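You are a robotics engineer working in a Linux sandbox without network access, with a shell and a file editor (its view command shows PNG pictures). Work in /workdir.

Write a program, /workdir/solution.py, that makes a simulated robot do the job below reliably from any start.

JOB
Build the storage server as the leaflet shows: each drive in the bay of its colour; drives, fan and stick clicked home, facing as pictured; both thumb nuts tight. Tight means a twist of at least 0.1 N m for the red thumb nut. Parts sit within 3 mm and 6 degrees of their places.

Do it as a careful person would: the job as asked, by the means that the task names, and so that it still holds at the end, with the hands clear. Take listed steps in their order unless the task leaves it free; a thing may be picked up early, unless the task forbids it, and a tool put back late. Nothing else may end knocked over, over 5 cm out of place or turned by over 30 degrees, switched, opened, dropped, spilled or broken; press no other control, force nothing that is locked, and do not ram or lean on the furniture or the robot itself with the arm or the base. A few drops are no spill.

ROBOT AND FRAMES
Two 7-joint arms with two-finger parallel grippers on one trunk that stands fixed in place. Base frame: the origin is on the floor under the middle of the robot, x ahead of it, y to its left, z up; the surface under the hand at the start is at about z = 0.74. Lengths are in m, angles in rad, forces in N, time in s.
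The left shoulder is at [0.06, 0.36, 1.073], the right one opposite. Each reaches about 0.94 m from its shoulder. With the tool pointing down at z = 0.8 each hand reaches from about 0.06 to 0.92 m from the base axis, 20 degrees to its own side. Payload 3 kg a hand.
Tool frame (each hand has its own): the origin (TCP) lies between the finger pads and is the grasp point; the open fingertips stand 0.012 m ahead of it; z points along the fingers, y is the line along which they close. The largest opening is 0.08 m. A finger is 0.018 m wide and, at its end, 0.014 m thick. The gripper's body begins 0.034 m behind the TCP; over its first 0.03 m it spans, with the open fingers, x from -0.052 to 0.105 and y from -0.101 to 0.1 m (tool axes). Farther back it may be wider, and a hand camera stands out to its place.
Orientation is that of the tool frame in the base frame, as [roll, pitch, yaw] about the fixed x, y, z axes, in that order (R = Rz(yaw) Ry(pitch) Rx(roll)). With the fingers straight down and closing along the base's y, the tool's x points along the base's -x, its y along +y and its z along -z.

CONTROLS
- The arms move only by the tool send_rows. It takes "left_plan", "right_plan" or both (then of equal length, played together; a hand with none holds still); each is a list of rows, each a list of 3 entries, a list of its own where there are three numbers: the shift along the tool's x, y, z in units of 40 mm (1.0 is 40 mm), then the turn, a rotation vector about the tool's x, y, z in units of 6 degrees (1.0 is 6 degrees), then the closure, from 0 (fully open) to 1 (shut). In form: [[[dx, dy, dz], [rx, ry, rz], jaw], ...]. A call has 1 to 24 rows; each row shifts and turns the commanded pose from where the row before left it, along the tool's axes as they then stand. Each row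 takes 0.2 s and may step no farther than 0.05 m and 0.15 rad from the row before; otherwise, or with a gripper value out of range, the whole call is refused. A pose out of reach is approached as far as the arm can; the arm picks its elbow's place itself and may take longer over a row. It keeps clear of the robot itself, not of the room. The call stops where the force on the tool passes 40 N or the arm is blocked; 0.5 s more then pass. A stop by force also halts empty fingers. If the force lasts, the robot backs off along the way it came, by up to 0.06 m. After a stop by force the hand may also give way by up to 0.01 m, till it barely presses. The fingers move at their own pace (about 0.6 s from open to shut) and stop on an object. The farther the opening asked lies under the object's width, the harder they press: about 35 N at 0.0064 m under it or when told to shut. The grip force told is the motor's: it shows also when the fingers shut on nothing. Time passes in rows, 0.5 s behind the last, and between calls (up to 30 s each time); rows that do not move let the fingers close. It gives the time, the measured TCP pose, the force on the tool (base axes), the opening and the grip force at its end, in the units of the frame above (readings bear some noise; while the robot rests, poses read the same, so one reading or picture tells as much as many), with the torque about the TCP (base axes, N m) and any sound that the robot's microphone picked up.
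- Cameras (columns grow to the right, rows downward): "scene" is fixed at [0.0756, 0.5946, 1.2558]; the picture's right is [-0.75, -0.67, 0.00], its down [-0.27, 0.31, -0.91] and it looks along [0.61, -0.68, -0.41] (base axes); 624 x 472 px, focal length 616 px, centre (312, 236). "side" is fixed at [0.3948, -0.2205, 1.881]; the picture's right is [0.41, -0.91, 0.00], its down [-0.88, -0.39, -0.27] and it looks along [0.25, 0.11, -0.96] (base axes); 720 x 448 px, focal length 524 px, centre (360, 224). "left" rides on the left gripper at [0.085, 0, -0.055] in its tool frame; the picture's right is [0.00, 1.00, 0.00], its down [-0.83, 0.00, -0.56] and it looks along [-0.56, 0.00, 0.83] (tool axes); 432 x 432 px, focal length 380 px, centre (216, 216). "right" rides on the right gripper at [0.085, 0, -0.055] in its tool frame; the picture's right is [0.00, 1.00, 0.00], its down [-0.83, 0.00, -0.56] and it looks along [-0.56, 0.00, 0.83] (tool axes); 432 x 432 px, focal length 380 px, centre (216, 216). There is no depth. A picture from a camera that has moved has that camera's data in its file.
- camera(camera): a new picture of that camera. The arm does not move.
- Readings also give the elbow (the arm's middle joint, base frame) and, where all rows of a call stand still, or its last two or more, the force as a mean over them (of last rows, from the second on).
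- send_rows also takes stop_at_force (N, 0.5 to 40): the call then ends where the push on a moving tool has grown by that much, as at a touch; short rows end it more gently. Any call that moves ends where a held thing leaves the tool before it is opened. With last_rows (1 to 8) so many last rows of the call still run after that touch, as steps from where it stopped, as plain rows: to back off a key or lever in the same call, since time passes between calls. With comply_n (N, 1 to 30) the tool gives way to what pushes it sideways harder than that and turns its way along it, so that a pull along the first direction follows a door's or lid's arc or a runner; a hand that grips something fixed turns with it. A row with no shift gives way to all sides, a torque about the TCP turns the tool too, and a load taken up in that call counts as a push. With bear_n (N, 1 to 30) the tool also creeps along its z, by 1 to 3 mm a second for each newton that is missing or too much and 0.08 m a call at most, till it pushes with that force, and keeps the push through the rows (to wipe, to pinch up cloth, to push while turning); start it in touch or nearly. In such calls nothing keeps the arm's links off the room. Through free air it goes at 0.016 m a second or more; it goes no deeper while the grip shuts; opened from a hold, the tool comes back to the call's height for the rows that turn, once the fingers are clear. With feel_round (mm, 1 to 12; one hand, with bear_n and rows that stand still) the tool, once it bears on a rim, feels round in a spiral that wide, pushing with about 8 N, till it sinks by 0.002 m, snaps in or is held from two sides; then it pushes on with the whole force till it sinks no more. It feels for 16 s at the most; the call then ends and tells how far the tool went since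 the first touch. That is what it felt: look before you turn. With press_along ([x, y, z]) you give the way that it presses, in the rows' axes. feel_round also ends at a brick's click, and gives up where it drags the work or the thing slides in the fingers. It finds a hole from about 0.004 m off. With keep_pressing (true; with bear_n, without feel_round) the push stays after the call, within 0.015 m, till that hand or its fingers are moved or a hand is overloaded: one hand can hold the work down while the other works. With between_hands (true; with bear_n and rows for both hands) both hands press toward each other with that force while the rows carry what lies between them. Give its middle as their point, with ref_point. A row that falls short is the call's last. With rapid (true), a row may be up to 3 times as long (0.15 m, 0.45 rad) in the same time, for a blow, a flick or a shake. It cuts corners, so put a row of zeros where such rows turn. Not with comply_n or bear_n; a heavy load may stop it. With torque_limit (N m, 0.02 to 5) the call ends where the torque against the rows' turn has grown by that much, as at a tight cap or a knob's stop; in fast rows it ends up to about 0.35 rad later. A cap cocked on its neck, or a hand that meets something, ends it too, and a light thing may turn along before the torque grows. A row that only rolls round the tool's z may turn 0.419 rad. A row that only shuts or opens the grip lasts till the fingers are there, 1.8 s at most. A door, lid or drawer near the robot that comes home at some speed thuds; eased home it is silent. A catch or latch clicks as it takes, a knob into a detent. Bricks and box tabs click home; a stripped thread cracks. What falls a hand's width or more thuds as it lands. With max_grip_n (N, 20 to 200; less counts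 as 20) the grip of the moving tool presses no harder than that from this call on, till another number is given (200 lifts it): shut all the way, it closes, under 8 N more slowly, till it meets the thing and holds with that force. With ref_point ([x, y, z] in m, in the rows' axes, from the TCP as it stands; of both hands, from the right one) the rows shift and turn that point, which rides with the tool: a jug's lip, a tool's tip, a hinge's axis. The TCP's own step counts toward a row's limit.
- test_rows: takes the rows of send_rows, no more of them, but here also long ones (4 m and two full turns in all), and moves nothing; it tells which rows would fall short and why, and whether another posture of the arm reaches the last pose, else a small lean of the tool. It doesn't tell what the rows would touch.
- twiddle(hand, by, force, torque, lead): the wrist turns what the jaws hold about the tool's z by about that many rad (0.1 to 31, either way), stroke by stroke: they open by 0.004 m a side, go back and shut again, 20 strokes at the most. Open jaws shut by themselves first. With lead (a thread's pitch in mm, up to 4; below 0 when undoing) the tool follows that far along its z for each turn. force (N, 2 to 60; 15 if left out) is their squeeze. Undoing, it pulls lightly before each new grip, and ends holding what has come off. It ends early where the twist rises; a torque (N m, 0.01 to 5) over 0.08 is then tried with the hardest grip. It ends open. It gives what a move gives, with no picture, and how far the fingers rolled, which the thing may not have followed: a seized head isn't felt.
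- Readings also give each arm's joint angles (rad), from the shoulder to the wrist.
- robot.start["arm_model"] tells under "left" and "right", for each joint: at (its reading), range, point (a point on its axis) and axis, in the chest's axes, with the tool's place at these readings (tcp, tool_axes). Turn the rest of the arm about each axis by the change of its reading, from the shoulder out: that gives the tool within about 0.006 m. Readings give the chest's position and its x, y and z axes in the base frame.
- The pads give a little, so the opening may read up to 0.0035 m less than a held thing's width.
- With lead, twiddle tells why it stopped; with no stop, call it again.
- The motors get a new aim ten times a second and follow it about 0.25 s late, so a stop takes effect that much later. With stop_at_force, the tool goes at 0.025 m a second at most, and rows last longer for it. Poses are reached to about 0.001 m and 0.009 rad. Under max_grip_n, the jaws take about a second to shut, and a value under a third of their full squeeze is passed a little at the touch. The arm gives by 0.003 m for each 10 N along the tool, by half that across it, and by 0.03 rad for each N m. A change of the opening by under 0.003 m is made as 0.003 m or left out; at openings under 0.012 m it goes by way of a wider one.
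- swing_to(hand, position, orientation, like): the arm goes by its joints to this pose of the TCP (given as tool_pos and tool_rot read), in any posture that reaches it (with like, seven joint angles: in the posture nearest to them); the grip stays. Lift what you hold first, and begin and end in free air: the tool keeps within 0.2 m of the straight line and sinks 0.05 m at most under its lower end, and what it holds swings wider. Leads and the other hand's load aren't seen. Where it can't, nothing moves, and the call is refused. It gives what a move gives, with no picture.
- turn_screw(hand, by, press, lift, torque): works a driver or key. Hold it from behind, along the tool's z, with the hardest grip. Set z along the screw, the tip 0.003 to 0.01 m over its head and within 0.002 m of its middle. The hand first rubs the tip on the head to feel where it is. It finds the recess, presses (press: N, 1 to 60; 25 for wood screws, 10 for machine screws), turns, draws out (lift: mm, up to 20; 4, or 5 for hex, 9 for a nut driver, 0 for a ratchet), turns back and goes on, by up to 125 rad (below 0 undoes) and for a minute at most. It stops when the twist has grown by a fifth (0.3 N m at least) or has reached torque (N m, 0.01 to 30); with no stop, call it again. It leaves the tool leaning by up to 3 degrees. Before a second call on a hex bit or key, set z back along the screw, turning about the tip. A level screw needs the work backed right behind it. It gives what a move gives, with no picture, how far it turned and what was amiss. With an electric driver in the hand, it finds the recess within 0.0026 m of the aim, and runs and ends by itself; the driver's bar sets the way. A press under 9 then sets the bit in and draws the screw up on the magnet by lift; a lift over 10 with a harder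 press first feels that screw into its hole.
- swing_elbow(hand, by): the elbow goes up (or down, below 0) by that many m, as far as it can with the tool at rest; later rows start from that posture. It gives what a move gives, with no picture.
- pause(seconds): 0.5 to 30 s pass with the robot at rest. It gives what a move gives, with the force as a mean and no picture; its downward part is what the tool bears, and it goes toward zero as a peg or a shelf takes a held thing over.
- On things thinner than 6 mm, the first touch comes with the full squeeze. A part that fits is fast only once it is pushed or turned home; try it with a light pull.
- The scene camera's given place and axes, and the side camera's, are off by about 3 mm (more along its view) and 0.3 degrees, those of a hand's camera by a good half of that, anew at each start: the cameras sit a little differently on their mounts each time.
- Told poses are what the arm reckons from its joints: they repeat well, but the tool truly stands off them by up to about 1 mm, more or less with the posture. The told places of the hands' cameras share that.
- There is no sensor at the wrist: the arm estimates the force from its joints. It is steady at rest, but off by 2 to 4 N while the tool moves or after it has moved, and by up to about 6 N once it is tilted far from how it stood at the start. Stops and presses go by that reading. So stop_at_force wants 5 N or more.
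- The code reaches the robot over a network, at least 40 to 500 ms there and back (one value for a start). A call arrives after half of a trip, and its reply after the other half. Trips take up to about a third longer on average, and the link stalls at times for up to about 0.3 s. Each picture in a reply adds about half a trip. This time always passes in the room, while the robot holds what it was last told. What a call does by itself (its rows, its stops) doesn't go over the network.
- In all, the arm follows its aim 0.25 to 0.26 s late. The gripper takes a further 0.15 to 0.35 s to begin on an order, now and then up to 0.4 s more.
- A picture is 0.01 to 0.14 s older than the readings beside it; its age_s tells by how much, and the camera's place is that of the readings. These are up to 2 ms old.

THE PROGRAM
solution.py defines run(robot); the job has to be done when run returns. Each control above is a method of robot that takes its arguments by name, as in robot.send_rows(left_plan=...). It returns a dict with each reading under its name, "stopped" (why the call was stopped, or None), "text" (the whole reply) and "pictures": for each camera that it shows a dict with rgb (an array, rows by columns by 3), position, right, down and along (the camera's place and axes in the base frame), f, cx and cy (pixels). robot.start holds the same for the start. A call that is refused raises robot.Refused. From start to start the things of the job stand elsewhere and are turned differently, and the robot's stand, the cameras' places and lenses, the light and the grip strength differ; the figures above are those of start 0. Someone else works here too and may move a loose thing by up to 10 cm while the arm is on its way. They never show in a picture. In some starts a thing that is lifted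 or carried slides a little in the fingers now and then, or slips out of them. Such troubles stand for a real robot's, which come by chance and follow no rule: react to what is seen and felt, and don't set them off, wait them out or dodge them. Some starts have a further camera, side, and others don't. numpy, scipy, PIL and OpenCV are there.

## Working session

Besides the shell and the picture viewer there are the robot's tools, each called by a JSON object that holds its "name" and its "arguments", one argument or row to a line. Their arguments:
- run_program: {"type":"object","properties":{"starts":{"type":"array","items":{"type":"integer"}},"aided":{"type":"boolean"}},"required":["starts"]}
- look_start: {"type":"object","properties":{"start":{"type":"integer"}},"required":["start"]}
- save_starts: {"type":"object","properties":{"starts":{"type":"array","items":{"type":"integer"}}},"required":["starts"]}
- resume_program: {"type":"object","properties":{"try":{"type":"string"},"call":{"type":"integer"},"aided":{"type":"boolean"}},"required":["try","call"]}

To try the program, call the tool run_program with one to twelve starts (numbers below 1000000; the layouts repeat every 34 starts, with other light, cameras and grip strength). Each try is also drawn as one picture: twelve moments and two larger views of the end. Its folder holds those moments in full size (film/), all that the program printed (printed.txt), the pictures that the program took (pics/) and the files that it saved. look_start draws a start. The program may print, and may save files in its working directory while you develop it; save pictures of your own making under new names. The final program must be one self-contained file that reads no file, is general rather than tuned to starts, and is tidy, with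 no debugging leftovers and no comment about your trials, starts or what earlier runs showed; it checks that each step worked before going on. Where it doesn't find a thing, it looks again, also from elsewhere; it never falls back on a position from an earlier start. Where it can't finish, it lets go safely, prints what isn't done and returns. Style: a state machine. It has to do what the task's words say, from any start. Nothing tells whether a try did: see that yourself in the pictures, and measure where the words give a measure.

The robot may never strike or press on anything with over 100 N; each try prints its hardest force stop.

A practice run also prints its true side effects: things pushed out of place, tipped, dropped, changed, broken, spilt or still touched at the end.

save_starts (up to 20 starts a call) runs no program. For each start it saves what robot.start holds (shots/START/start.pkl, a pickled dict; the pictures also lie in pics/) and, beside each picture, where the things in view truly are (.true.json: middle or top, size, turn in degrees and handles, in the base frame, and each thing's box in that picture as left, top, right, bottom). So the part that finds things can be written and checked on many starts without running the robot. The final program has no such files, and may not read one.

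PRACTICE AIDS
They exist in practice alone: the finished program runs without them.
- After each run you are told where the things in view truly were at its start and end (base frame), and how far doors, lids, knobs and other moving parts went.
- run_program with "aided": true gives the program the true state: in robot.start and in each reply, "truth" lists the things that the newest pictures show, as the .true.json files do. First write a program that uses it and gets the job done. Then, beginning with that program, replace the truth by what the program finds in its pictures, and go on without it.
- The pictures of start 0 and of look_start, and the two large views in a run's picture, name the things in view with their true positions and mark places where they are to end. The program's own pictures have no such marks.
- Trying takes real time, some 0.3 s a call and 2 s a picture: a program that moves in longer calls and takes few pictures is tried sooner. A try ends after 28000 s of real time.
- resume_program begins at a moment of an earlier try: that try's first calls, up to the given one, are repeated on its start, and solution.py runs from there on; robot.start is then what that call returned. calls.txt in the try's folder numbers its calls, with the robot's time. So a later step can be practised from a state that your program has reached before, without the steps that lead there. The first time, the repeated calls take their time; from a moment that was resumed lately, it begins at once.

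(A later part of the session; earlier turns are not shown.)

```bash
cd /workdir && cat src/f_plan.py
```

```text
# ---------------------------------------------------------------- planning

SAFE_Z = BENCH_Z + 0.175
LIFT = 12 * MM
Hold = namedtuple("Hold", "cost arm grip")
Route = namedtuple("Route", "cost poses")
Carry = namedtuple("Carry", "cost first second meeting goal final", defaults=[False])


def above(pose, boxes, height=SAFE_Z):
    """The pose, lifted until the boxes that ride with it are above this height."""
    return raised(pose, max(height - lowest(boxes.at(pose)), 0))


def joining(arm, corners):
    """Poses that lead the arm from corner to corner."""
    return [pose for a, b in zip(corners, corners[1:]) if max(apart(a, b)) > 1e-4 for pose in arm.chain.between(a, b, 0.03)]


def held(thing):
    """The hold that a hand has on the thing."""
    return Hold(0.0, thing.carrier, Grip(inverse(thing.local), thing.carrier.width))


def cheapest(choices):
    return sorted(choices, key=lambda choice: choice.cost)


def grid(xs, ys):
    return np.stack([*np.meshgrid(xs, ys, indexing="ij"), np.zeros((len(xs), len(ys)))], -1)


def relief(boxes, points, side):
    """The heights of the boxes' tops (side 1) or undersides (side -1) over a grid on the floor."""
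    eye = points.mean((0, 1)) + 200 * side * UP
    return eye[2] * (1 - boxes.hit(eye, points.reshape(-1, 3) - eye)).reshape(points.shape[:2])


def cheapest_walk(points, tolls, first, last):
    """The cheapest walk from cell to cell through a stack of grids, as its cost and the points on it."""
    steps = np.array([step for step in itertools.product((0, 1), (-1, 0, 1), (-1, 0, 1)) if any(step)])
    shape, points, tolls = tolls.shape, points.reshape(tolls.size, -1), tolls.ravel()
    neighbours = np.argwhere(np.ones(shape))[:, None] + steps
    inside = ((neighbours >= 0) & (neighbours < shape)).all(2)
    i, j = np.nonzero(inside)[0], np.ravel_multi_index(neighbours[inside].T, shape)
    lengths = np.linalg.norm(points[i] - points[j], axis=1) + 0.1 * MM
    first, last = (np.ravel_multi_index(cell, shape) for cell in (first, last))
    costs, before = dijkstra(csr_matrix((lengths * (tolls[i] + tolls[j]), (i, j))), indices=first, return_predecessors=True)
    walk = [last]
    while walk[-1] != first:
        walk.append(before[walk[-1]])
    return costs[last], points[walk[::-1]]


class Planner:
    """Chooses hands, grips, places and paths that are in reach and touch nothing."""

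    def __init__(self, world):
        self.world = world
        self.meetings = {}

    def riding(self, arm):
        """Boxes round the hand and its load, in the tool frame."""
        load = self.world.load(arm)
        return Boxes.joined([arm.hand(), *([load.shape.solid.at(load.local)] if load else [])])

    def room(self, arm, poses):
        """The least gap that the arm leaves on its way through these poses; below 0 if it can't go there."""
        joints, strain = arm.chain.solve(poses)
        if not np.isfinite(strain).all():
            return -1.0
        world, riding = self.world, self.riding(arm)
        obstacles = Boxes.joined([world.solids(world.load(arm)), world.other(arm).body()])
        return min(Boxes.joined([riding.at(pose), links]).gap(obstacles) for pose, links in zip(poses, arm.chain.links(joints)))

    def route(self, arm, goal):
        """Poses that lead to the goal over the tops of the things, if there is a way."""
        riding, routes = self.riding(arm), []
        for height, pull in ((0, 0), (0.04, 0), (0.04, 0.08), (0.12, 0.08), (0.12, 0.2)):
            ends = [above(end, riding, SAFE_Z + height) for end in (arm.pose, goal)]
            ends = [shift(*pull * unit((arm.chain.points[0] - end[:3, 3]) * [1, 1, 0])) @ end for end in ends]
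            poses = joining(arm, [arm.pose, *ends, goal]) or [goal]
            routes.append((self.room(arm, poses), poses))
            if routes[-1][0] > 15 * MM:
                break
        gap, poses = max(routes, key=lambda route: route[0])
        return poses if gap > 3 * MM else None

    def clearances(self, thing, hold, xs, ys, turns):
        """For each way that the tool is turned, the heights over a grid at which the hand and the thing, even if it slid, clear all else."""
        offsets, load = np.arange(-50, 51) * 5 * MM, thing.shape.solid.at(inverse(hold.grip.pose))
        wide = grid(*(np.arange(axis[0] + offsets[0], axis[-1] + offsets[-1] + MM, 5 * MM) for axis in (xs, ys)))
        tops = np.maximum(relief(self.world.solids(thing).grown(4 * MM), wide, 1), BENCH_Z)
        windows = np.lib.stride_tricks.sliding_window_view(tops, (len(offsets),) * 2)[::2, ::2]
        for pose in turns:
            sunk = load.at(raised(pose, -0.2 * np.ptp(load.at(pose).corners()[..., 2])))
            wrist = Boxes(place(pose, WRIST), np.eye(3), [0.11, 0.11, 0.05])
            riding = Boxes.joined([hold.arm.hand(hold.grip.width).at(pose), wrist, load.at(pose), sunk])
            undersides = relief(riding.grown(6 * MM), grid(offsets, offsets), -1)
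            yield (windows[..., undersides < 0.2] - undersides[undersides < 0.2]).max(2)

    def low_route(self, thing, hold, start, goal):
        """The way from over the start to over the goal on which a fall would do the least harm: low, in reach and far from the bench's edge."""
        chain, scale = hold.arm.chain, np.repeat([1, 0.12], 3)
        a, b = chain.split(start), chain.split(goal)
        turns = np.linspace(a, b, int(chain.turning(start, goal) / 0.3) + 2) * (scale < 1)
        away = np.rint((a - b)[:2] / 0.01).astype(int)
        corner = np.minimum(away, 0) - 15
        xs, ys = (b[k] + 0.01 * (corner[k] + np.arange(abs(away[k]) + 31)) for k in (0, 1))
        cells = grid(xs, ys)
        points = np.concatenate([cells, 0 * cells], 2) + turns[:, None, None]
        points[..., 2] = list(self.clearances(thing, hold, xs, ys, map(chain.merge, turns)))
        ends = (0, *away - corner), (len(turns) - 1, *-corner)
        for layer, i, j in ends:
            points[layer, i, j, 2] = points[layer, i - 1:i + 2, j - 1:j + 2, 2].min()
        falls = points[..., 2] - points[..., 2].min() + 0.02
        scatter = 0.01 + 0.3 * thing.shape.solid.half.max() + 0.25 * falls
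        to_edge = place(inverse(self.world.bench.pose), cells)[..., 1]
        to_limit = 0.84 - np.linalg.norm((cells - chain.points[0])[..., :2], axis=2)
        tolls = 1.5 * falls + np.exp(-np.maximum(to_edge, 0) / scatter) + np.exp(-to_limit / 0.03)
        cost, walk = cheapest_walk(points * scale, tolls, *ends)
        walk[0, :2] = a[:2]
        heights = np.minimum(np.maximum.accumulate(np.r_[a[2], walk[:, 2]])[1:], np.maximum.accumulate(np.r_[b[2], walk[::-1, 2]])[:0:-1])
        walk = np.repeat(walk, 2, axis=0)[1:-1]
        walk[:, 2] = np.repeat(np.maximum(heights[1:], heights[:-1]), 2)
        lengths = np.r_[0, np.cumsum(np.linalg.norm(np.diff(walk, axis=0), axis=1))]
        marks = np.linspace(0, lengths[-1], int(lengths[-1] / 0.012) + 2)
        rows = np.transpose([np.interp(marks, lengths, column) for column in walk.T]) / scale
        return Route(cost, [chain.merge(row) for row in rows])

    def holds(self, thing, pose, holds, keep_out=Boxes(), gone=()):
        """Those holds that work on the thing at this pose, coming from above, with their costs added."""
        obstacles, usable = Boxes.joined([self.world.solids(thing, *gone), keep_out]), []
        for arm in self.world.arms:
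            own = [hold for hold in holds if hold.arm is arm and (pose @ hold.grip.approach)[2, 2] < -0.6]
            if not own:
                continue
            tools = [pose @ hold.grip.approach for hold in own]
            over = SAFE_Z - lowest(thing.shape.solid.at(pose))
            joints, strains = arm.chain.solve(tools + [raised(tool, over) for tool in tools])
            wrists = arm.chain.wrist_gaps(joints[:len(own)], obstacles)
            for hold, tool, wrist, strain in zip(own, tools, wrists, strains.reshape(2, -1).max(0) + 4 * np.exp(-wrists / 0.012)):
                if np.isfinite(strain) and wrist > 0:
                    hand, up = arm.hand(hold.grip.release).at(tool), hold.grip.way_out(pose)
                    gap = Boxes.joined(hand.at(shift(*out * up)) for out in (0, 0.02, 0.045, 0.07, 0.1, 0.13)).gap(obstacles)
                    if gap > (-1.5 if thing.fallen else 0.5) * MM:
                        usable.append(hold._replace(cost=hold.cost + strain + np.exp(-gap / (4 * MM)) + 3 * max(-tool[2, 0], 0)))
        return cheapest(usable)

    def every_hold(self, grips):
        return [Hold(grip.cost, arm, grip) for arm in self.world.arms for grip in grips]

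    def grasps(self, thing, pose=None, keep_out=Boxes()):
        """The holds by which the thing can be taken where it is, or at this pose."""
        return self.holds(thing, thing.pose if pose is None else pose, self.every_hold(thing.grips + thing.rescues * thing.fallen), keep_out)

    def meeting(self, thing, giver, taker):
        """A pose of the thing in the air at which one hand can take it from the other, if there is one."""
        a, b = giver.grip.pose, taker.grip.pose
        if a[:3, 2] @ b[:3, 2] > 0.7:
            return None
        taking = Boxes.joined(taker.arm.hand(taker.grip.width + 12 * MM).at(b @ shift(z=-back)) for back in (0, 0.03, 0.06))
        if taking.gap(giver.arm.hand(giver.grip.release).at(a)) < 4 * MM:
            return None
        down, across = unit(a[:3, 2] + b[:3, 2]), unit(a[:3, 2] - b[:3, 2]) * giver.arm.chain.sign
        level = frame(rotation=[np.cross(down, across), across, -down]) @ shift(*-(a[:3, 3] + b[:3, 3]) / 2)
        poses = [shift(x, 0, SAFE_Z + 0.13) @ turn(z=yaw * DEG) @ turn(y=pitch * DEG) @ level
                 for x in (0.5, 0.59, 0.68) for yaw in (0, 25, -25) for pitch in (0, -20, 20)]
        (joints_a, strain_a), (joints_b, strain_b) = (hold.arm.chain.solve([pose @ hold.grip.pose for pose in poses]) for hold in (giver, taker))
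        strain = strain_a + strain_b + 4 * np.maximum(0.6 - np.minimum(joints_a, joints_b)[:, 5], 0)
        best = np.argmin(strain + 10 * (strain > 1.5) - 3 * np.array(poses)[:, 0, 3])
        if strain[best] < 1.5:
            if giver.arm.chain.links(joints_a[[best]])[0].gap(taker.arm.chain.links(joints_b[[best]])[0]) > 0.03:
                return poses[best]
        return None

    def ends(self, thing, goals, holds, fits=None):
        """Those holds that work at one of the goals, each with its goal."""
        holds = [hold for hold in holds if not hold.grip.snug and not hold.grip.roll and (fits is None or fits(hold.grip))]
        return [(hold, goal) for goal in goals for hold in self.holds(thing, goal, holds)]

    def handover(self, thing, givers, ends):
        """The cheapest carry from one of the givers to one of the ends by way of the other hand."""
        pairs = [Carry(giver.cost + taker.cost + 1, giver, taker, None, goal)
                 for giver in givers for taker, goal in ends if giver.arm is not taker.arm]
        for carry in cheapest(pairs):
            key = carry.first.arm, carry.first.grip, carry.second.grip
            if key not in self.meetings:
                self.meetings[key] = self.meeting(thing, carry.first, carry.second)
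            if self.meetings[key] is not None:
                return carry._replace(meeting=self.meetings[key])
        return None

    def direct(self, thing, starts, goals, fits=None):
        """The cheapest carry from one of these holds to one of the goals in the same grip."""
        aligned = {Grip(start.grip.pose, start.grip.width): start for start in starts}
        ends = self.ends(thing, goals, [start._replace(grip=grip) for grip, start in aligned.items()], fits)
        carries = [Carry(hold.cost + 0.3 * hold.arm.chain.turning(thing.pose @ hold.grip.pose, goal @ hold.grip.pose),
                         aligned[hold.grip], None, None, goal) for hold, goal in ends]
        return next(iter(cheapest(carries)), None)

    def carry(self, thing, starts, goals, fits, keep_out):
        """The best way to a goal, or else to a free place on the bench from which the thing can go on. None if there is none."""
        every = self.every_hold(thing.grips)
        if all(start.grip.snug for start in starts):
            return self.unwedging(thing, starts, every)
        starts = [start for start in starts if not start.grip.snug]
        ends = self.ends(thing, goals, every, fits)

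        def finish(holds):
            return self.direct(thing, holds, goals, fits) or self.handover(thing, holds, ends)

        carry = goals and finish(starts)
        if carry:
            return carry._replace(final=True)
        if thing in self.world.nuts:
            upright = any(start.grip.pose[2, 2] < -0.75 for start in starts) or thing.pose[2, 2] > 0.9
            return (self.parking if upright else self.righting)(thing, starts, keep_out)
        stances = [[thing.upright], [thing.upright @ spin for spin in thing.alike if spin[2, 2] < 0.5]] if thing.stands else []
        if thing.fallen and thing in self.world.drives:
            stances.append(thing.rests[1:])
        for rests, passed in itertools.product(stances, (False, True)):
            carries = []
            for spot in itertools.islice(self.free_spots(thing, keep_out), 24):
                for yaw, rest in itertools.product(FACING + np.arange(4) * np.pi / 2, rests):
                    pose = shift(*spot[:2]) @ turn(z=yaw) @ rest
                    there = self.handover(thing, starts, self.ends(thing, [pose], every)) if passed else self.direct(thing, starts, [pose])
                    onward = there and self.grasps(thing, pose, keep_out.grown(0.02))
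                    onward = onward and (finish(onward) if goals else onward[0])
                    if onward:
                        carries.append(there._replace(cost=there.cost + onward.cost))
                if len(carries) > 5:
                    break
            if carries:
                return cheapest(carries)[0]
        return None

    def parking(self, nut, starts, keep_out):
        """Carries a nut, low if it can, to a place from which it can be taken straight up when its turn comes."""
        starts = [start for start in starts if start.grip.pose[2, 2] < -0.6][:6]
        straight, carries = [hold for hold in self.every_hold(nut.grips) if hold.grip.straight], []
        for spot in itertools.islice(self.free_spots(nut, keep_out), 30):
            pose = shift(*spot[:2]) @ nut.upright
            onward = self.holds(nut, pose, straight, keep_out.grown(0.02), self.world.before_nuts)
            carry = onward and self.direct(nut, starts, [pose @ spin for spin in ANY_TURN[::2]])
            if carry:
                route = self.low_route(nut, carry.first, *(raised(end @ carry.first.grip.pose, LIFT) for end in (nut.pose, carry.goal)))
                unreachable = not np.isfinite(carry.first.arm.chain.solve(route.poses)[1]).all()
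                carries.append(carry._replace(cost=carry.cost + onward[0].cost + 25 * route.cost + 20 * unreachable))
            if len(carries) > 5:
                break
        return next(iter(cheapest(carries)), None)

    def righting(self, nut, starts, keep_out):
        """Sets a fallen nut down with the hand leaning the other way, so that it tips upright or, from its head, onto its side."""
        trials = [(start, turn(y=tilt * DEG) @ DOWN @ inverse(start.grip.pose)) for start in starts for tilt in (-27, -15, 0, 27, 45, 51)]
        spots = list(itertools.islice(self.free_spots(nut, keep_out), 5))
        for start, pose in sorted(trials, key=lambda trial: 0.01 * trial[0].cost - trial[1][2, 2]):
            hand = start.arm.hand(start.grip.release).at(pose @ start.grip.pose)
            height = BENCH_Z - min(lowest(nut.shape.solid.at(pose)), lowest(hand) - MM)
            for spot in spots if pose[2, 2] > 0.85 or abs(pose[2, 2]) < 0.4 else ():
                carry = self.direct(nut, [start], [shift(*spot[:2], height) @ turn(z=yaw * DEG) @ pose for yaw in range(0, 360, 30)])
                if carry:
                    return carry
        return None

    def unwedging(self, thing, starts, holds):
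        """A snug grip can't let go by itself: the other hand takes the thing out of it with a deep grip, best from its top."""
        deep = [hold._replace(cost=hold.cost + hold.grip.pose[2, 2]) for hold in holds
                if not hold.grip.snug and thing.shape.solid.distance([hold.grip.pose[:3, 3]])[0] == 0]
        return self.handover(thing, starts, [(hold, None) for hold in deep])

    def haul(self, thing, workable):
        """A hold with the shut fingertips on the thing's top, and the shortest free shift to where it can be taken."""
        world, solid = self.world, thing.solid
        obstacles = world.solids(thing, world.bench)
        top = inverse(thing.pose) @ shift(*thing.shape.middle(thing.pose)[:2, 3], solid.corners()[..., 2].max())
        tips = [Grip(top @ turn(z=yaw * DEG) @ turn(y=tilt * DEG) @ DOWN @ shift(z=-FINGERTIP - 9 * MM * np.tan(tilt * DEG)), 0, tilt / 40)
                for yaw in range(0, 360, 30) for tilt in (0, 12, 22, 32)]
        tips = self.holds(thing, thing.pose, self.every_hold(tips)) if solid.gap(obstacles) > -3 * MM else []
        for distance, angle in itertools.product(np.arange(0.04, 0.25, 0.04), np.arange(0, 360, 30) * DEG) if tips else ():
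            way = distance * np.array([np.cos(angle), np.sin(angle), 0])
            goal = shift(*way) @ thing.pose
            swept = Boxes.joined(solid.at(shift(*way * part)) for part in np.linspace(0.2, 1, 9))
            if swept.gap(obstacles) > min(solid.gap(obstacles) - MM, 8 * MM) and world.bench.solid.distance(solid.at(shift(*way)).corners().reshape(-1, 3) * [1, 1, 0] + 0.72 * UP).max() == 0:
                holds = self.holds(thing, goal, self.holds(thing, shift(*way / 2) @ thing.pose, tips))
                if holds and workable(self.grasps(thing, goal)):
                    return holds[0], way
        raise Trouble(f"no way to take the {thing.name}")

    def stranded(self, server):
        """The loose nuts that no hand could well reach past the finished server."""
        return [nut for nut in self.world.nuts if nut.carrier is None
                and not self.holds(nut, nut.pose, self.every_hold(nut.grips), server.grown(0.02), self.world.before_nuts)]

    def free_spots(self, thing, keep_out):
        """Places on the bench with room round them, the near and roomy ones first."""
        world = self.world
        rests = thing.rests if thing.fallen else [thing.upright]
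        radius = max(np.linalg.norm(thing.shape.solid.at(rest).corners()[..., :2], axis=2).max() for rest in rests)
        margin = min(radius, 0.03)
        width = BENCH_HALF_WIDTH * MM - radius - 0.03
        grid = itertools.product(np.arange(-width, width, 0.02), np.arange(radius + margin, 0.36, 0.02), [2 * MM])
        spots = place(world.bench.pose, list(grid))
        room = Boxes.joined([world.solids(thing, world.bench), keep_out.grown(0.02)]).distance(spots) - radius
        spots, room = spots[room > margin / 2], room[room > margin / 2]
        way = np.linalg.norm(spots - thing.pose[:3, 3], axis=1)
        spots = spots[np.argsort(way - 4 * np.minimum(room, 2 * margin) + 2 * np.maximum(spots[:, 0] - 0.72, 0))]
        while len(spots):
            yield spots[0]
            spots = spots[np.linalg.norm(spots - spots[0], axis=1) > 0.06]

    def stand(self):
        """Where the chassis is worked on: facing the robot, at the bench's near edge, midway between the racks."""
        world = self.world
        ends = np.sort([[pick(place(inverse(world.bench.pose), rack.solid.corners())[..., 0]) for pick in (np.min, np.max)]
                        for rack in (world.rack, world.panel_rack)], axis=None)
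        return world.bench.pose @ shift(ends[1:3].mean(), 0.105)

    def slide_paths(self):
        """Ways to slide the chassis to its stand, as poses."""
        start, stand = self.world.chassis.pose, self.stand()
        a, b = np.r_[start[:2, 3], heading(start)], np.r_[stand[:2, 3], 0]
        short = wrapped(heading(stand) - a[2])
        for angle in [short] + [short - np.sign(short) * 2 * np.pi] * int(abs(short) > 2.5):
            b[2] = a[2] + angle
            spots = [a[:2]] + [b[:2] + (x, y) for x in (0, 0.03, 0.06, 0.09) for y in (0, -0.015, 0.015)]
            for corners in [[a, b]] + [[a, np.r_[spot, a[2]], np.r_[spot, b[2]], b] for spot in spots]:
                steps = [step for p, q in zip(corners, corners[1:])
                         for step in np.linspace(p, q, int(np.linalg.norm((q - p) * [1, 1, 0.15]) / 0.008) + 2)[1:]]
                yield [start] + [shift(x, y, start[2, 3]) @ turn(z=yaw) for x, y, yaw in steps]

    def slide_path(self):
        """The way with the least in it: its poses, the loose things to move aside, and the room it sweeps."""
        world, ways = self.world, []
        for poses in self.slide_paths():
            swept = Boxes.joined(CHASSIS_BASE.at(pose) for pose in poses)
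            blockers, cost = [], 0.002 * len(poses)
            for thing in world.known([world.bench, world.chassis]):
                gap = swept.gap(thing.solid)
                crowded = thing in (world.fan, *world.nuts) and CHASSIS_BASE.at(poses[-1]).gap(thing.solid) < 0.025
                if thing.carrier is None and (crowded or gap < min(8 * MM, CHASSIS_BASE.at(poses[0]).gap(thing.solid) - 2 * MM)):
                    blockers.append(thing)
                    cost += 1 if thing in world.nuts else 3 if thing in (world.fan, world.lid) else 100
                cost += 0.2 * np.exp(-max(gap, 0) / 0.01)
            ways.append((cost, poses, blockers, swept))
        cost, *way = min(ways, key=lambda way: way[0])
        if cost > 100:
            raise Trouble("the chassis has no free way to its stand")
        return way

    def slide_hold(self, poses):
        """The hold that takes the chassis farthest along its way, and the poses that far."""
        chassis, tries = self.world.chassis, []
        obstacles = self.world.solids(chassis)
        for hold in self.holds(chassis, poses[0], self.every_hold(chassis.grips)):
            chain, hand = hold.arm.chain, hold.arm.hand(FULL_OPENING)
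            tools = [pose @ hold.grip.pose for pose in poses]
            strain = chain.solve(tools)[1]
            strain[1:][np.abs(np.diff([chain.split(tool)[5] for tool in tools])) > 1] = np.inf
            count = len(list(itertools.takewhile(lambda k: strain[k] < 1.6 and hand.at(tools[k]).gap(obstacles) > 4 * MM, range(len(tools)))))
            if count > 1:
                tries.append((-min(count, 8) if hold.grip.width < 0.01 else -count, hold.cost + strain[:count].max(), hold))
        if not tries:
            raise Trouble("the chassis is out of reach")
        count, _, hold = min(tries, key=lambda entry: (entry[2].grip.width < 0.01, *entry[:2]))
        return hold, poses[:-count]

    def entry(self, thing, goal):
        """How far over the goal the thing is still clear of everything."""
        obstacles = self.world.solids(thing)
        lifts = np.arange(0, 0.18, 2 * MM)
        return next((lift for lift in lifts if thing.shape.solid.at(raised(goal, lift)).gap(obstacles) > 4 * MM), lifts[-1])
```

```bash
cd /workdir && cat src/e_world.py src/d_shapes.py
```

```text
# ---------------------------------------------------------------- how the things lie and are held

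def loose(width):
    """The least opening that frees a thing of this width."""
    return min(max(width + 4 * MM, 13 * MM), FULL_OPENING)


class Grip:
    """The tool's pose in a thing's frame, with the width between the jaws.

    To reach farther the hand may come rolled; the thing then swings into line as it is lifted."""

    def __init__(self, pose, width, cost=0.0, roll=0.0):
        self.pose, self.width, self.cost, self.roll = pose, width, cost, roll
        self.approach = pose @ turn(x=roll)
        self.snug = width > FULL_OPENING - MM
        self.straight = pose[2, 2] < -np.cos(4 * DEG)
        self.release = loose(width + 0.03 * abs(roll)) if width else 0.0

    def way_out(self, pose):
        """The steepest way up along the gripped faces of a thing in this pose."""
        closing = (pose @ self.pose)[:3, 1]
        return unit(UP - closing[2] * closing)


def pinches(points, closing, approach, width, tilts, cost=0.0, rolls=(0,)):
    """Grips at points in mm. They close along one direction and come along another, tilted about the first."""
    grips = []
    for point, tilt, roll, sign in itertools.product(points, tilts, rolls, (1, -1)):
        y = sign * np.array(closing, float)
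        z = place(turn(*np.multiply(closing, tilt * DEG)), approach)
        grips.append(Grip(frame(np.multiply(point, MM), np.transpose([np.cross(y, z), y, z])), width * MM, cost + abs(tilt) / 40, roll * DEG))
    return grips


def rim_pinches(closing, half, heights, inset, width):
    """Grips on the faces of an upright plate, all round its rim."""
    along, (low, high) = np.cross(UP, closing), heights
    sides = [(side * along, [side * (half - inset) * along + z * UP for z in np.linspace(low + 10, high - 10, 4)]) for side in (1, -1)]
    ends = [(way, [side * (half - 10) * along + z * UP for side in (-1, 0, 1)]) for way, z in ((UP, high - inset), (-UP, low + inset))]
    return [grip for outward, points in sides + ends for grip in pinches(points, closing, -outward, width, TILTS, 1)]


def flat_pinches(width, thickness, heights, tilts=(0, 15, -15, 30, -30)):
    """Grips across a plate that lies on either face, with the fingertips just over what it lies on."""
    return [grip for side, z, tilt in itertools.product((1, -1), heights, tilts)
            for grip in pinches([(side * (0.9 - thickness / 2 + 12 * np.cos(tilt * DEG) + 9.3 * abs(np.sin(tilt * DEG))), 0, z)], Y, -side * X, width, [tilt])]


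def lying(shape, up):
    """The pose at the base's axis in which the thing rests on the bench with this direction of its own upward."""
    side = np.cross(up, UP)
    tipped = turn(*(side * np.pi / 2 if side.any() else [np.pi * (up[2] < 0), 0, 0]))
    corners = shape.solid.at(tipped).corners().reshape(-1, 3)
    middle = (corners.min(0) + corners.max(0)) / 2
    return shift(-middle[0], -middle[1], BENCH_Z - corners[:, 2].min()) @ tipped


PLATE = 4 * MM
FACING = -90 * DEG
HALF_TURN = [np.eye(4), turn(z=np.pi)]
ANY_TURN = [turn(z=k * 15 * DEG) for k in range(24)]
FAN_TURNS = [shift(z=0.04) @ turn(x=k * np.pi / 2) @ shift(z=-0.04) for k in range(4)]
NUT_FLIP = shift(z=0.015) @ turn(x=np.pi)
TILTS = (0, 15, -15, 30, -30, 45, -45)


class Thing:
    """A thing on the bench. Its pose is kept relative to its carrier: a hand, the chassis or nothing.

    Its rescues are further grips, for when it has fallen."""

    def __init__(self, name, shape, rests=(), yaws=(), alike=(np.eye(4),), grips=(), rescues=(), turns=(np.eye(4),), presses=(),
                 sure=0.6, stands=True, small=False):
        self.name, self.shape, self.yaws, self.alike = name, shape, yaws, alike
        self.presses, self.sure, self.stands, self.small = presses, sure, stands, small
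        self.rests = [lying(shape, up) for up in rests]
        self.upright = lying(shape, UP)
        self.grips, self.rescues = ([Grip(spin @ grip.pose, grip.width, grip.cost, grip.roll) for grip in group if self.takes(grip) for spin in turns]
                                    for group in (grips, rescues))
        self.carrier, self.local, self.play = None, turn(z=FACING), np.zeros(3)
        self.origin = self.seat = None
        self.lost, self.fallen = True, False

    def takes(self, grip):
        """Whether the hand is clear of the thing itself in this grip."""
        solid = self.shape.solid.at(inverse(grip.approach))
        return PALM.gap(solid) > 3 * MM and finger_boxes(max(grip.release, grip.width + 4 * MM)).gap(solid) > MM

    @property
    def pose(self):
        return self.local if self.carrier is None else self.carrier.pose @ self.local

    @property
    def solid(self):
        return self.shape.solid.at(self.pose)

    def put(self, pose, carrier=None):
        self.carrier, self.lost = carrier, False
        self.local = pose if carrier is None else inverse(carrier.pose) @ pose


def make_fixtures():
    quarters = FACING + np.arange(4) * np.pi / 2
    return [Thing("bench", bench_shape(), yaws=FACING + np.arange(-6, 6.1, 0.5) * DEG),
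            Thing("leaflet", leaflet_shape(), yaws=FACING + np.arange(-25, 26) * DEG, sure=0.4),
            Thing("rack", rack_shape(), yaws=quarters, sure=0.55),
            Thing("panel rack", panel_rack_shape(), yaws=quarters[:2], alike=HALF_TURN)]


def make_chassis():
    bays = [grip for x in BAYS.values() for z, tilts in ((58, [0]), (60, TILTS[1:3]), (61, TILTS[3:5]))
            for grip in pinches([(x, 0, z)], Y, -UP, 77.2, tilts, abs(x) / 60)]
    chassis = Thing("chassis", chassis_shape(), [UP], grips=bays, sure=0.55)
    chassis.grips += pinches([(FAN_X + 14.4, y, 45) for y in (-28, 28)], X, -UP, 3, TILTS[1:5])
    return chassis


def make_drive(colour):
    across = flat_pinches(70, 15, (22, 40, 62, 86), TILTS) + pinches([(0, 0, 22)], Y, UP, 70, TILTS, 1)
    return Thing(f"{colour} drive", drive_shape(colour), [UP, X, -X, Y, -Y], sure=0.52,
                 grips=pinches([(0, 0, 86)], Y, -UP, 70, TILTS), rescues=across + rim_pinches(X, 35, (10, 100), 8, 15),
                 presses=pinches([(0, 0, 112)], Y, -UP, 0, TILTS[:5]))


def make_fan():
    edges = [grip for side in (1, -1) for x, tilts in ((10.5, [0]), (12, TILTS[1:3]), (14, TILTS[3:5]))
             for z in (40, 31, 49)[:3 if any(tilts) else 1] for grip in pinches([(side * x, 0, z)], Y, -side * X, 80, tilts, abs(z - 40) / 20)]
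    deep = pinches([(0, 0, 68)], X, -UP, 25, TILTS[:3]) + pinches([(0, 0, 74)], X, -UP, 25, [0], 0.5)
    shallow = [grip for y in (26, -26) for z, tilts in ((84, [0]), (86, TILTS[1:3])) for grip in pinches([(0, y, z)], X, -UP, 25, tilts, 0.3)]
    return Thing("fan", fan_shape(), [X, UP, -X], alike=FAN_TURNS, sure=0.65,
                 grips=edges + deep + shallow, turns=FAN_TURNS,
                 presses=pinches([(0, 0, 92)], Y, -UP, 0, [0]) + pinches([(0, 0, 95)], X, -UP, 0, TILTS[1:5]))


def make_filter():
    return Thing("dust filter", filter_shape(), [UP, X], alike=HALF_TURN, sure=0.45, stands=False,
                 grips=pinches([(0, 24, 90), (0, -24, 90)], X, -UP, 6, TILTS),
                 rescues=flat_pinches(80, 6, (20, 40)) + rim_pinches(X, 40, (0, 96), 3, 6),
                 presses=pinches([(0, 0, 108)], X, -UP, 0, [0]) + pinches([(0, 0, 108)], Y, -UP, 0, [0]))


def make_panel():
    return Thing("side panel", panel_shape(), [Y], alike=HALF_TURN, sure=0.3, stands=False,
                 grips=pinches([(72, 0, 96), (-72, 0, 96)], Y, -UP, 3, TILTS[:5]),
                 presses=pinches([(0, 0, 114)], Y, -UP, 0, [0]))


def make_lid():
    tilts = (*TILTS[:5], 38, -38)
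    return Thing("lid", lid_shape(), [UP], yaws=np.arange(0, 180, 3) * DEG, alike=HALF_TURN, sure=0.55,
                 grips=pinches([(0, 0, 22)], Y, -UP, 16, tilts) + pinches([(22, 0, 22), (-22, 0, 22)], Y, -UP, 16, tilts, 1)
                 + pinches([(x, 0, 26) for x in (-22, 0, 22)], Y, -UP, 16, tilts, 3, rolls=(14, -14)))


def make_nut():
    upright = [grip for z, tilt in ((13.5, 0), (15.7, 15), (16.2, 23), (16.7, 30), (16.7, 36))
               for grip in pinches([(0, 0, z)], Y, -UP, 17.6, {tilt, -tilt})]
    slanted = [grip for side in (1, -1) for z, tilts in ((15.7, (45, 63)), (7.5, [90]), (-0.7, (135, 153)))
               for grip in pinches([(side * 7.6, 0, z)], Y, -UP, 17.6, np.multiply(side, tilts), 1.5)]
    return Thing("thumb nut", nut_shape(), [UP, X, -UP], alike=ANY_TURN, sure=0.65, small=True,
                 grips=upright + slanted, turns=ANY_TURN[:12])


def make_stick():
    flat = [grip for side in (1, -1) for grip in pinches([(0, side * 11.6, 35)], X, -UP, 18, (-side * 45, -side * 50), 1)]
    return Thing("boot stick", stick_shape(), [UP, Y, X], alike=HALF_TURN, sure=0.25, stands=False, small=True,
                 grips=pinches([(0, 0, 35)], X, -UP, 18, (0, 15, -15, 33, -33, 45, -45)) + flat,
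                 presses=pinches([(0, 1, 57)], X, -UP, 0, [33]) + pinches([(0, -1, 57)], X, -UP, 0, [-33]))


# ---------------------------------------------------------------- what is known of the bench

class World:
    """Both arms and all things, kept up to date from the hands' cameras."""

    def __init__(self, link):
        self.link = link
        self.arms = [Arm(link, side) for side in SIDES]
        self.bench, self.leaflet, self.rack, self.panel_rack = self.fixtures = make_fixtures()
        self.chassis, self.fan, self.filter, self.lid, self.stick = make_chassis(), make_fan(), make_filter(), make_lid(), make_stick()
        self.drives = [make_drive(colour) for colour in BAYS]
        self.panels, self.nuts = [make_panel(), make_panel()], [make_nut(), make_nut()]
        self.things = [self.bench, self.leaflet, self.chassis, self.lid, self.panel_rack, *self.drives, self.filter, self.stick,
                       self.rack, *self.panels, self.fan, *self.nuts]
        self.before_nuts = [*self.drives, self.fan, self.filter, *self.panels, self.lid]
        self.parts = [*self.before_nuts, *self.nuts, self.stick]

    def other(self, arm):
        return self.arms[arm is self.arms[0]]

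    def load(self, arm):
        return next((thing for thing in self.things if thing.carrier is arm), None)

    def known(self, without):
        return [thing for thing in self.things if not thing.lost and thing not in without]

    def solids(self, *without):
        return Boxes.joined(thing.solid for thing in self.known(without))

    def opaques(self, *without):
        beyond = [] if self.bench.lost or self.bench in without else [BEYOND_BENCH.at(self.bench.pose)]
        return Boxes.joined(beyond + [thing.shape.opaque.at(thing.pose) for thing in self.known(without)])

    def picture(self, arm):
        picture = self.link.call("camera", camera=arm.side)["pictures"][arm.side]
        arm.exact = camera_pose(picture) @ inverse(CAMERA)
        if arm.camera_offset is None:
            fingers = View(picture, CAMERA, Boxes())
            found, _ = fit(finger_shape(arm.gap), np.eye(4), [fingers], Boxes(), CAMERA, [1.5 * MM, 1.5 * MM, 3 * MM] + [0.01 * DEG] * 3)
            arm.camera_offset = shift(*-found[:3, 3])
        blockers = Boxes.joined([finger_boxes(arm.gap).grown(MM).at(arm.pose), self.other(arm).body()])
        return View(picture, arm.pose @ arm.camera_offset @ CAMERA, blockers)

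    def guesses(self, thing, views, depths):
        """Groups of poses at which to look for the thing. The first is where it is expected; one that slipped may be back or home."""
        expected = thing.origin if thing.lost else thing.pose
        home = [self.chassis.pose @ thing.seat] if thing.lost and thing.seat is not None else []
        yield [] if expected is None else [self.supported(thing, expected), *home]
        taken = Boxes.joined(rival.solid for rival in self.known([thing, *self.fixtures])).grown(4 * MM)

        def vacant(poses):
            return [pose for pose in poses if taken.distance([thing.shape.middle(pose)[:3, 3]])[0] > 0]

        if thing in self.panels and not self.panel_rack.lost:
            yield vacant(self.panel_slots())
        levels = [0] + [top - BENCH_Z for _, top in self.plates(thing) if thing.fallen and top > BENCH_Z + 0.01]
        for level, rest in itertools.product(levels, thing.rests if thing.shape.colour != "any" else ()):
            poses = colour_guesses(thing.shape, raised(rest, level), views, taken, depths)
            poses = vacant(self.supported(thing, pose) for pose in poses if abs(self.footing(thing, pose)) < 7 * MM)
            for spin in ANY_TURN[::2] if thing in self.nuts and abs(rest[2, 2]) < 0.5 else ANY_TURN[:1]:
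                yield [thing.shape.middle(pose) @ spin @ inverse(thing.shape.middle(pose)) @ pose for pose in poses]
        if len(thing.yaws):
            yield vacant(outline_guesses(thing.shape, thing.yaws, views, depths))

    def panel_slots(self):
        return [self.panel_rack.pose @ shift(0, y * MM, PLATE) for y in PANEL_SLOTS]

    def plates(self, thing):
        """The flat parts on which this thing could lie, each with the height of its top."""
        bases = [base for base in self.known([thing]) if base in (self.rack, self.panel_rack, self.chassis, self.lid)]
        plates = [base.solid.part(0) for base in bases if thing not in (*self.fixtures, self.chassis)]
        return [(plate, plate.centre[0, 2] + plate.half[0, 2]) for plate in plates]

    def footing(self, thing, pose):
        """How far the thing has to rise to rest on the bench or on the plates under it."""
        corners = thing.shape.solid.at(pose).corners().reshape(-1, 3)
        feet = corners + (corners.mean(0) - corners) * [0.3, 0.3, 0]
        floor = np.full(len(feet), BENCH_Z + PLATE * (self.rack.lost and thing in (*self.drives, self.filter, self.stick)))
        for plate, top in self.plates(thing):
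            over = (plate.distance(feet * [1, 1, 0] + plate.centre * UP) == 0) & (feet[:, 2] > top - 7 * MM)
            floor = np.maximum(floor, top * over)
        return (floor - feet[:, 2]).max()

    def supported(self, thing, pose, views=()):
        """The pose, set on what is under it if it is nearly there: along the line of sight, or else upright."""
        if thing is self.bench:
            return raised(pose, BENCH_Z - pose[2, 3])
        rise = self.footing(thing, pose)
        way = unit(views[0].eye - thing.shape.middle(pose)[:3, 3]) if len(views) == 1 else UP
        return shift(*rise * way / max(way[2], 0.5)) @ pose if abs(rise) < 7 * MM and (square(pose) or not thing.fallen or thing in self.nuts) else pose

    def locate(self, thing, views):
        """Finds the thing in the pictures, where it was or anywhere else. Returns whether it did.

        The first good match counts, or the best of all for a nut or a thing that has fallen."""
        if thing in self.panels and not thing.lost and self.chassis.solid.gap(thing.solid) < 0:
            return True
        others = self.opaques(thing)
        depths = [view.open_depth(others) for view in views]
        pose, mark = None, thing.sure
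        for rank, guesses in enumerate(self.guesses(thing, views, depths)):
            match = best_fit(thing.shape, guesses, views, others, depths, rank == 0, thing.fallen)
            if match[1] > mark and (pose is None or thing.fallen or apart(match[0], pose)[0] < 0.025):
                pose, mark = match[0], match[1] + 0.03 * (rank == 0)
            if pose is not None and not thing.fallen and thing not in self.nuts:
                break
        if thing in self.parts and len(views) > (1 if thing.fallen else 4) and (pose is None or thing.fallen and not thing.small):
            guesses = tumbled_guesses(thing.shape, views, depths, [(other.shape, other.pose) for other in self.known([thing])], others)
            match = best_fit(thing.shape, guesses, views, others, depths, False, True)
            if match[1] > mark + 0.02:
                pose, thing.fallen = match[0], True
        if pose is None:
            thing.lost = True
            return False
        if thing is not self.chassis:
            pose = self.supported(thing, pose, views)
        if thing in self.panels and not self.panel_rack.lost:
            self.refine(self.panel_rack, views)
            pose = next((slot for slot in self.panel_slots() if apart(slot, pose)[0] < 0.025), pose)
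        if thing in self.nuts:
            ends = sorted((pose, pose @ NUT_FLIP), key=lambda end: end[:3, 2] @ thing.pose[:3, 2] < -0.5)
            pose = max(ends, key=lambda end: hole_match(end, views, others))
            pose = pose @ turn(z=heading(inverse(pose) @ thing.pose))
        likes = sorted((pose @ spin for spin in thing.alike), key=lambda like: apart(like, thing.pose)[1])
        thing.put(max(likes, key=lambda like: blade_match(like, views, others)) if thing is self.fan else likes[0])
        return True

    def refine(self, thing, views, distance=1.5 * MM):
        """Corrects a resting thing's pose by a little. Returns the share of its edges that were found."""
        shape = thing.shape
        pose, share = fit(shape, self.supported(thing, thing.pose), views, self.opaques(thing), shape.middle(thing.pose), shape.doubt(distance))
        thing.put(pose if thing is self.chassis else self.supported(thing, pose, views))
        return share

    def gauge(self, thing, views):
        """Measures how a thing sits in the hand, as it was gripped or slid. Returns the share of its edges that were found."""
        arm, others = thing.carrier, self.opaques(thing)
        if thing in self.panels or all(others.hit(view.eye, thing.pose[None, :3, 3] - view.eye)[0] < 1 for view in views):
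            return 0.0
        plays = [thing.play, (6 * MM, 6 * MM, 8 * DEG)]
        firm, slid = (fit(thing.shape, thing.pose, views, others, arm.pose, [x, 0.3 * MM, z, 0.3 * DEG, swivel, 0.4 * DEG]) for x, z, swivel in plays)
        pose, share = slid if slid[1] > max(firm[1] + 0.1, thing.sure) else firm
        thing.put(pose, arm)
        thing.play = np.minimum(thing.play, [0.3 * MM, 0.1 * MM, 0.3 * DEG])
        return share


# ---------------------------------------------------------------- the things

def finger_shape(opening):
    """The edges of both fingers that the hand's own camera sees."""
    lines = [((9, 1.5, 9.2), (9, 14, 9.2)), ((9, 9.3, -6.1), (9, 9.3, 9.2)), ((9, 14.35, -6.1), (9, 14.35, 9.2)),
             ((9, 0, -6.1), (9, 9, -6.1)), ((9, 8.2, -6.1), (-8.4, 8.2, -6.1)), ((-8.4, 0, -6.1), (-8.4, 8, -6.1)),
             ((9, -0.1, -6.1), (9, -0.1, 0.5)), ((9, -0.1, -6.1), (2.5, -0.1, -6.1)),
             ((-8.4, -0.1, -6.1), (-2.5, -0.1, -6.1)), ((9, 16.2, -7), (10, 22.6, -18))]
    shape = Shape()
    for ends, sign in itertools.product(lines, (-1, 1)):
        shape.line(*(np.add(ends, [0, opening / 2 / MM, 0]) * [1, sign, 1]), (0.7, 0, -0.7), "any")
    return shape


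DECK = 28
BAYS = {"blue": 48, "green": 16, "yellow": -16, "red": -48}
GROOVE_Y, FAN_X, FILTER_X, POST_X, PORT = 53, 87, -85, 117, (85, -79)
POST_TOP, STUD_TOP, LID_THICKNESS = 132.5, 144, 3
CHASSIS_BASE = Boxes.spanning([(-129, 129), (-93, 65), (0, DECK)])
SERVER = Boxes.spanning([[(-129, 129), (-58, 58), (0, 150)], [(-45, 45), (-8, 8), (150, 161)]])


def chassis_shape():
    shape = Shape("green")
    shape.box((-130, 130), (-94.2, 65.9), (0, DECK), "light", trim=9)
    for colour, x in BAYS.items():
        shape.pocket(x, 0, (11.1, 38.6), (DECK, 62), 3.3, colour, colour)
    for sign in (-1, 1):
        shape.pocket(0, sign * GROOVE_Y, (103.4, 4.8), (DECK, 44), 2.2, "dark", "dark")
        shape.cylinder(sign * POST_X, 0, (DECK, POST_TOP), 5.4, "light")
        shape.cylinder(sign * POST_X, 0, (POST_TOP, STUD_TOP), 2.4, "light")
    shape.pocket(FAN_X, 0, (15.9, 43.5), (DECK, 44), 3, "dark", "any")
    shape.pocket(FILTER_X, 0, (6.3, 43.5), (DECK, 46), 2.6, "dark", "dark")
    shape.pocket(*PORT, (9.4, 5.65), (DECK, 37), 3.1, "any", "any")
    return shape


def drive_shape(colour):
    """The body with its connector, its tape, its label and its board."""
    shape = Shape(colour, 0.7 * DEG)
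    shape.box((-7.5, 7.5), (-35, 35), (10, 100), "light")
    shape.spots = shape.spots[(shape.spots[:, 3] > -0.5) | (shape.spots[:, 2] > 52 * MM)]
    shape.box((-5.8, 5.8), (-34.5, 34.5), (0, 10), "any")
    shape.box((-7.7, 7.7), (-35.2, -5.3), (86, 100.2), colour)
    shape.face([(0, 7.7), (-29, 29), (31, 82)], 0, 1, "any")
    shape.line((7.7, -29, 72), (7.7, 29, 72), X, colour)
    shape.add_spots(np.linspace((7.7, -26, 77), (7.7, 26, 77), 6), X, colour)
    shape.face([(-7.7, 0), (-30, 30), (11, 50)], 0, -1, "any")
    return shape


def fan_shape():
    shape = Shape("dark", 3 * DEG)
    shape.box((-12.5, 12.5), (-40, 40), (0, 80), "dark")
    shape.spots = shape.spots[shape.spots[:, 3] < 0.5]
    shape.add_spots(np.array([(12.5, y * a, 40 + z * b) for y, z in ((38, 29), (29, 38), (31, 31))
                              for a, b in itertools.product((-1, 1), repeat=2)]), (1, 0, 0), "dark")
    shape.disc((12.8, 0, 40), 13.9, "light", axis=0)
    shape.disc((-12.8, 0, 40), 13.9, "dark", axis=0, sign=-1)
    for x, y, z in itertools.product((-1, 1), repeat=3):
        shape.disc((12.8 * x, 35.6 * y, 40 + 35.6 * z), 3, "any", axis=0, sign=x)
    return shape


def blade_match(pose, views, others):
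    """How well the fan's seven blades stand as they should in this pose. They alone tell which edge is its top."""
    radius, angle = (grid.ravel() for grid in np.meshgrid(np.arange(18, 36) * MM, np.arange(84) * 2 * np.pi / 84))
    points = place(pose, np.c_[np.full(len(angle), 6 * MM), radius * np.cos(angle), 0.04 + radius * np.sin(angle)])
    facing = [view for view in views if unit(view.eye - points[0]) @ pose[:3, 0] > 0.7 and view.shows(points[::5], pose[:3, 0], others).all()]
    return sum(np.mean(np.log(sample(view.root, view.project(points)[0]).mean(1)) * np.cos(7 * angle - 40 * DEG)) for view in facing)


def filter_shape():
    shape = Shape("orange", 1 * DEG)
    shape.box((-3, 3), (-40, 40), (0, 96), "orange")
    shape.spots = shape.spots[np.abs(shape.spots[:, 3]) < 0.5]
    for sign in (-1, 1):
        shape.face([(-3, 3), (-33.7, 33.7), (7, 79)], 0, sign, "dark")
        shape.add_spots(np.array([(3 * sign, y, 88) for y in (-30, -10, 10, 30)]), (sign, 0, 0), "orange")
    return shape


def panel_shape():
    shape = Shape(lean=1.2 * DEG)
    shape.box((-100, 100), (-1.5, 1.5), (0, 102), "any", clear=True)
    return shape


def lid_shape():
    shape = Shape("grey")
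    shape.box((-129, 129), (-58, 58), (0, LID_THICKNESS), "grey")
    shape.box((-45, 45), (-8, 8), (16, 28), "light", bevel=1.7)
    for sign in (-1, 1):
        shape.box(sorted((33 * sign, 45 * sign)), (-8, 8), (LID_THICKNESS, 16), "light")
        shape.disc((POST_X * sign, 0, LID_THICKNESS), 2.8, "any")
        for y in (24, 32, 40, 48):
            shape.face([(-80, 80), (sign * y - 1.5, sign * y + 1.5), (0, LID_THICKNESS + 0.1)], 2, 1, "any")
    return shape


def nut_shape():
    shape = Shape("red")
    shape.cylinder(0, 0, (0, 13.2), 8.58, "red")
    shape.block(((-7, 7), (-7, 7), (13.2, 15)), None)
    shape.disc((0, 0, 15), 7.15, "red")
    shape.disc((0, 0, 0), 2.6, "any", sign=-1)
    for angle in np.arange(0, 360, 30) * DEG:
        outward = np.array([np.cos(angle), np.sin(angle), 0])
        shape.add_spots(8.8 * outward + np.outer([3, 10.5], UP), outward, "red")
    return shape


def hole_match(pose, views, others):
    """How well a nut's ends look as they should in this pose: the open one dark in its middle, the capped one plain."""
    circle = np.array([[np.cos(angle), np.sin(angle), 0] for angle in np.arange(8) * np.pi / 4])
    match = 0.0
    for view, (z, sign) in itertools.product(views, ((0, -1), (15, 1))):
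        points, normal = place(pose, (np.r_[circle, 5 * circle] + z * UP) * MM), sign * pose[:3, 2]
        if unit(view.eye - points[0]) @ normal > 0.3 and view.shows(points, normal, others).all():
            light = sample(view.root, view.project(points)[0])[:, 0]
            match += sign * (light[:8].min() / np.median(light[8:]) - 0.9)
    return match


def stick_shape():
    shape = Shape("purple", 1.5 * DEG)
    shape.box((-9, 9), (-4.5, 4.5), (12, 42), "purple", bevel=1.7)
    shape.box((-6, 6), (-2.25, 2.25), (0, 12), "any")
    return shape


PANEL_SLOTS = (-24.4, 24.4)


def rack_shape():
    shape = Shape()
    shape.box((-100, 95), (-50, 171), (0, 4), "light")
    for x in (-70.5, -23.5, 23.5, 70.5):
        shape.pocket(x, 0, (11.1, 38.6), (4, 24), 2.8, "any", "any")
    shape.pocket(-10.5, 115, (6.5, 43.5), (4, 22), 2.8, "any", "any")
    shape.pocket(54.5, 115, (15.9, 43.5), (4, 16), 2.8, "any", "any")
    shape.pocket(-70.5, 100, (9.4, 5.65), (4, 12), 2.8, "any", "any")
    return shape


def panel_rack_shape():
    shape = Shape()
    shape.box((-120.3, 120.3), (-50, 50), (0, 3), "light")
    for y in PANEL_SLOTS:
        shape.pocket(0, y, (103.8, 4.9), (3, 20), 3.2, "any", "any")
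    return shape


def leaflet_shape():
    """The leaning face, with its bottom edge along x, and the room behind it."""
    shape = Shape()
    depth, height = 170, 265
    normal = unit(np.array([0, -height, depth]))
    shape.quad([(-210, 0, 3), (210, 0, 3), (210, depth, height), (-210, depth, height)], normal, "beige")
    shape.add_spots(np.linspace((-200, 8, 17), (200, 8, 17), 20), UP, "beige")
    lean = turn(x=-np.arctan2(depth, height))
    shape.solid = shape.opaque = Boxes.spanning([(-210, 210), (0.5, 120), (-60, np.hypot(depth, height))]).at(lean)
    return shape


BENCH_HALF_WIDTH, BENCH_DEPTH = 520, 600


def bench_shape():
    """The top, with its near edge along x."""
    shape = Shape()
    shape.face([(-BENCH_HALF_WIDTH, BENCH_HALF_WIDTH), (0, BENCH_DEPTH), (0, 0)], 2, 1, "any")
    shape.edges, shape.spots = shape.edges[shape.edges[:, 1] < 0.4], shape.spots[shape.spots[:, 1] < 0.25]
    shape.solid = Boxes.spanning([(-BENCH_HALF_WIDTH, BENCH_HALF_WIDTH), (0, BENCH_DEPTH), (-60, 0)])
    return shape


BEYOND_BENCH = Boxes.spanning([[(-1500, 1500), (-900, 3), (-1, 8)], [(BENCH_HALF_WIDTH, 1500), (-900, 900), (-1, 30)],
                               [(-1500, -BENCH_HALF_WIDTH), (-900, 900), (-1, 30)]])
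```

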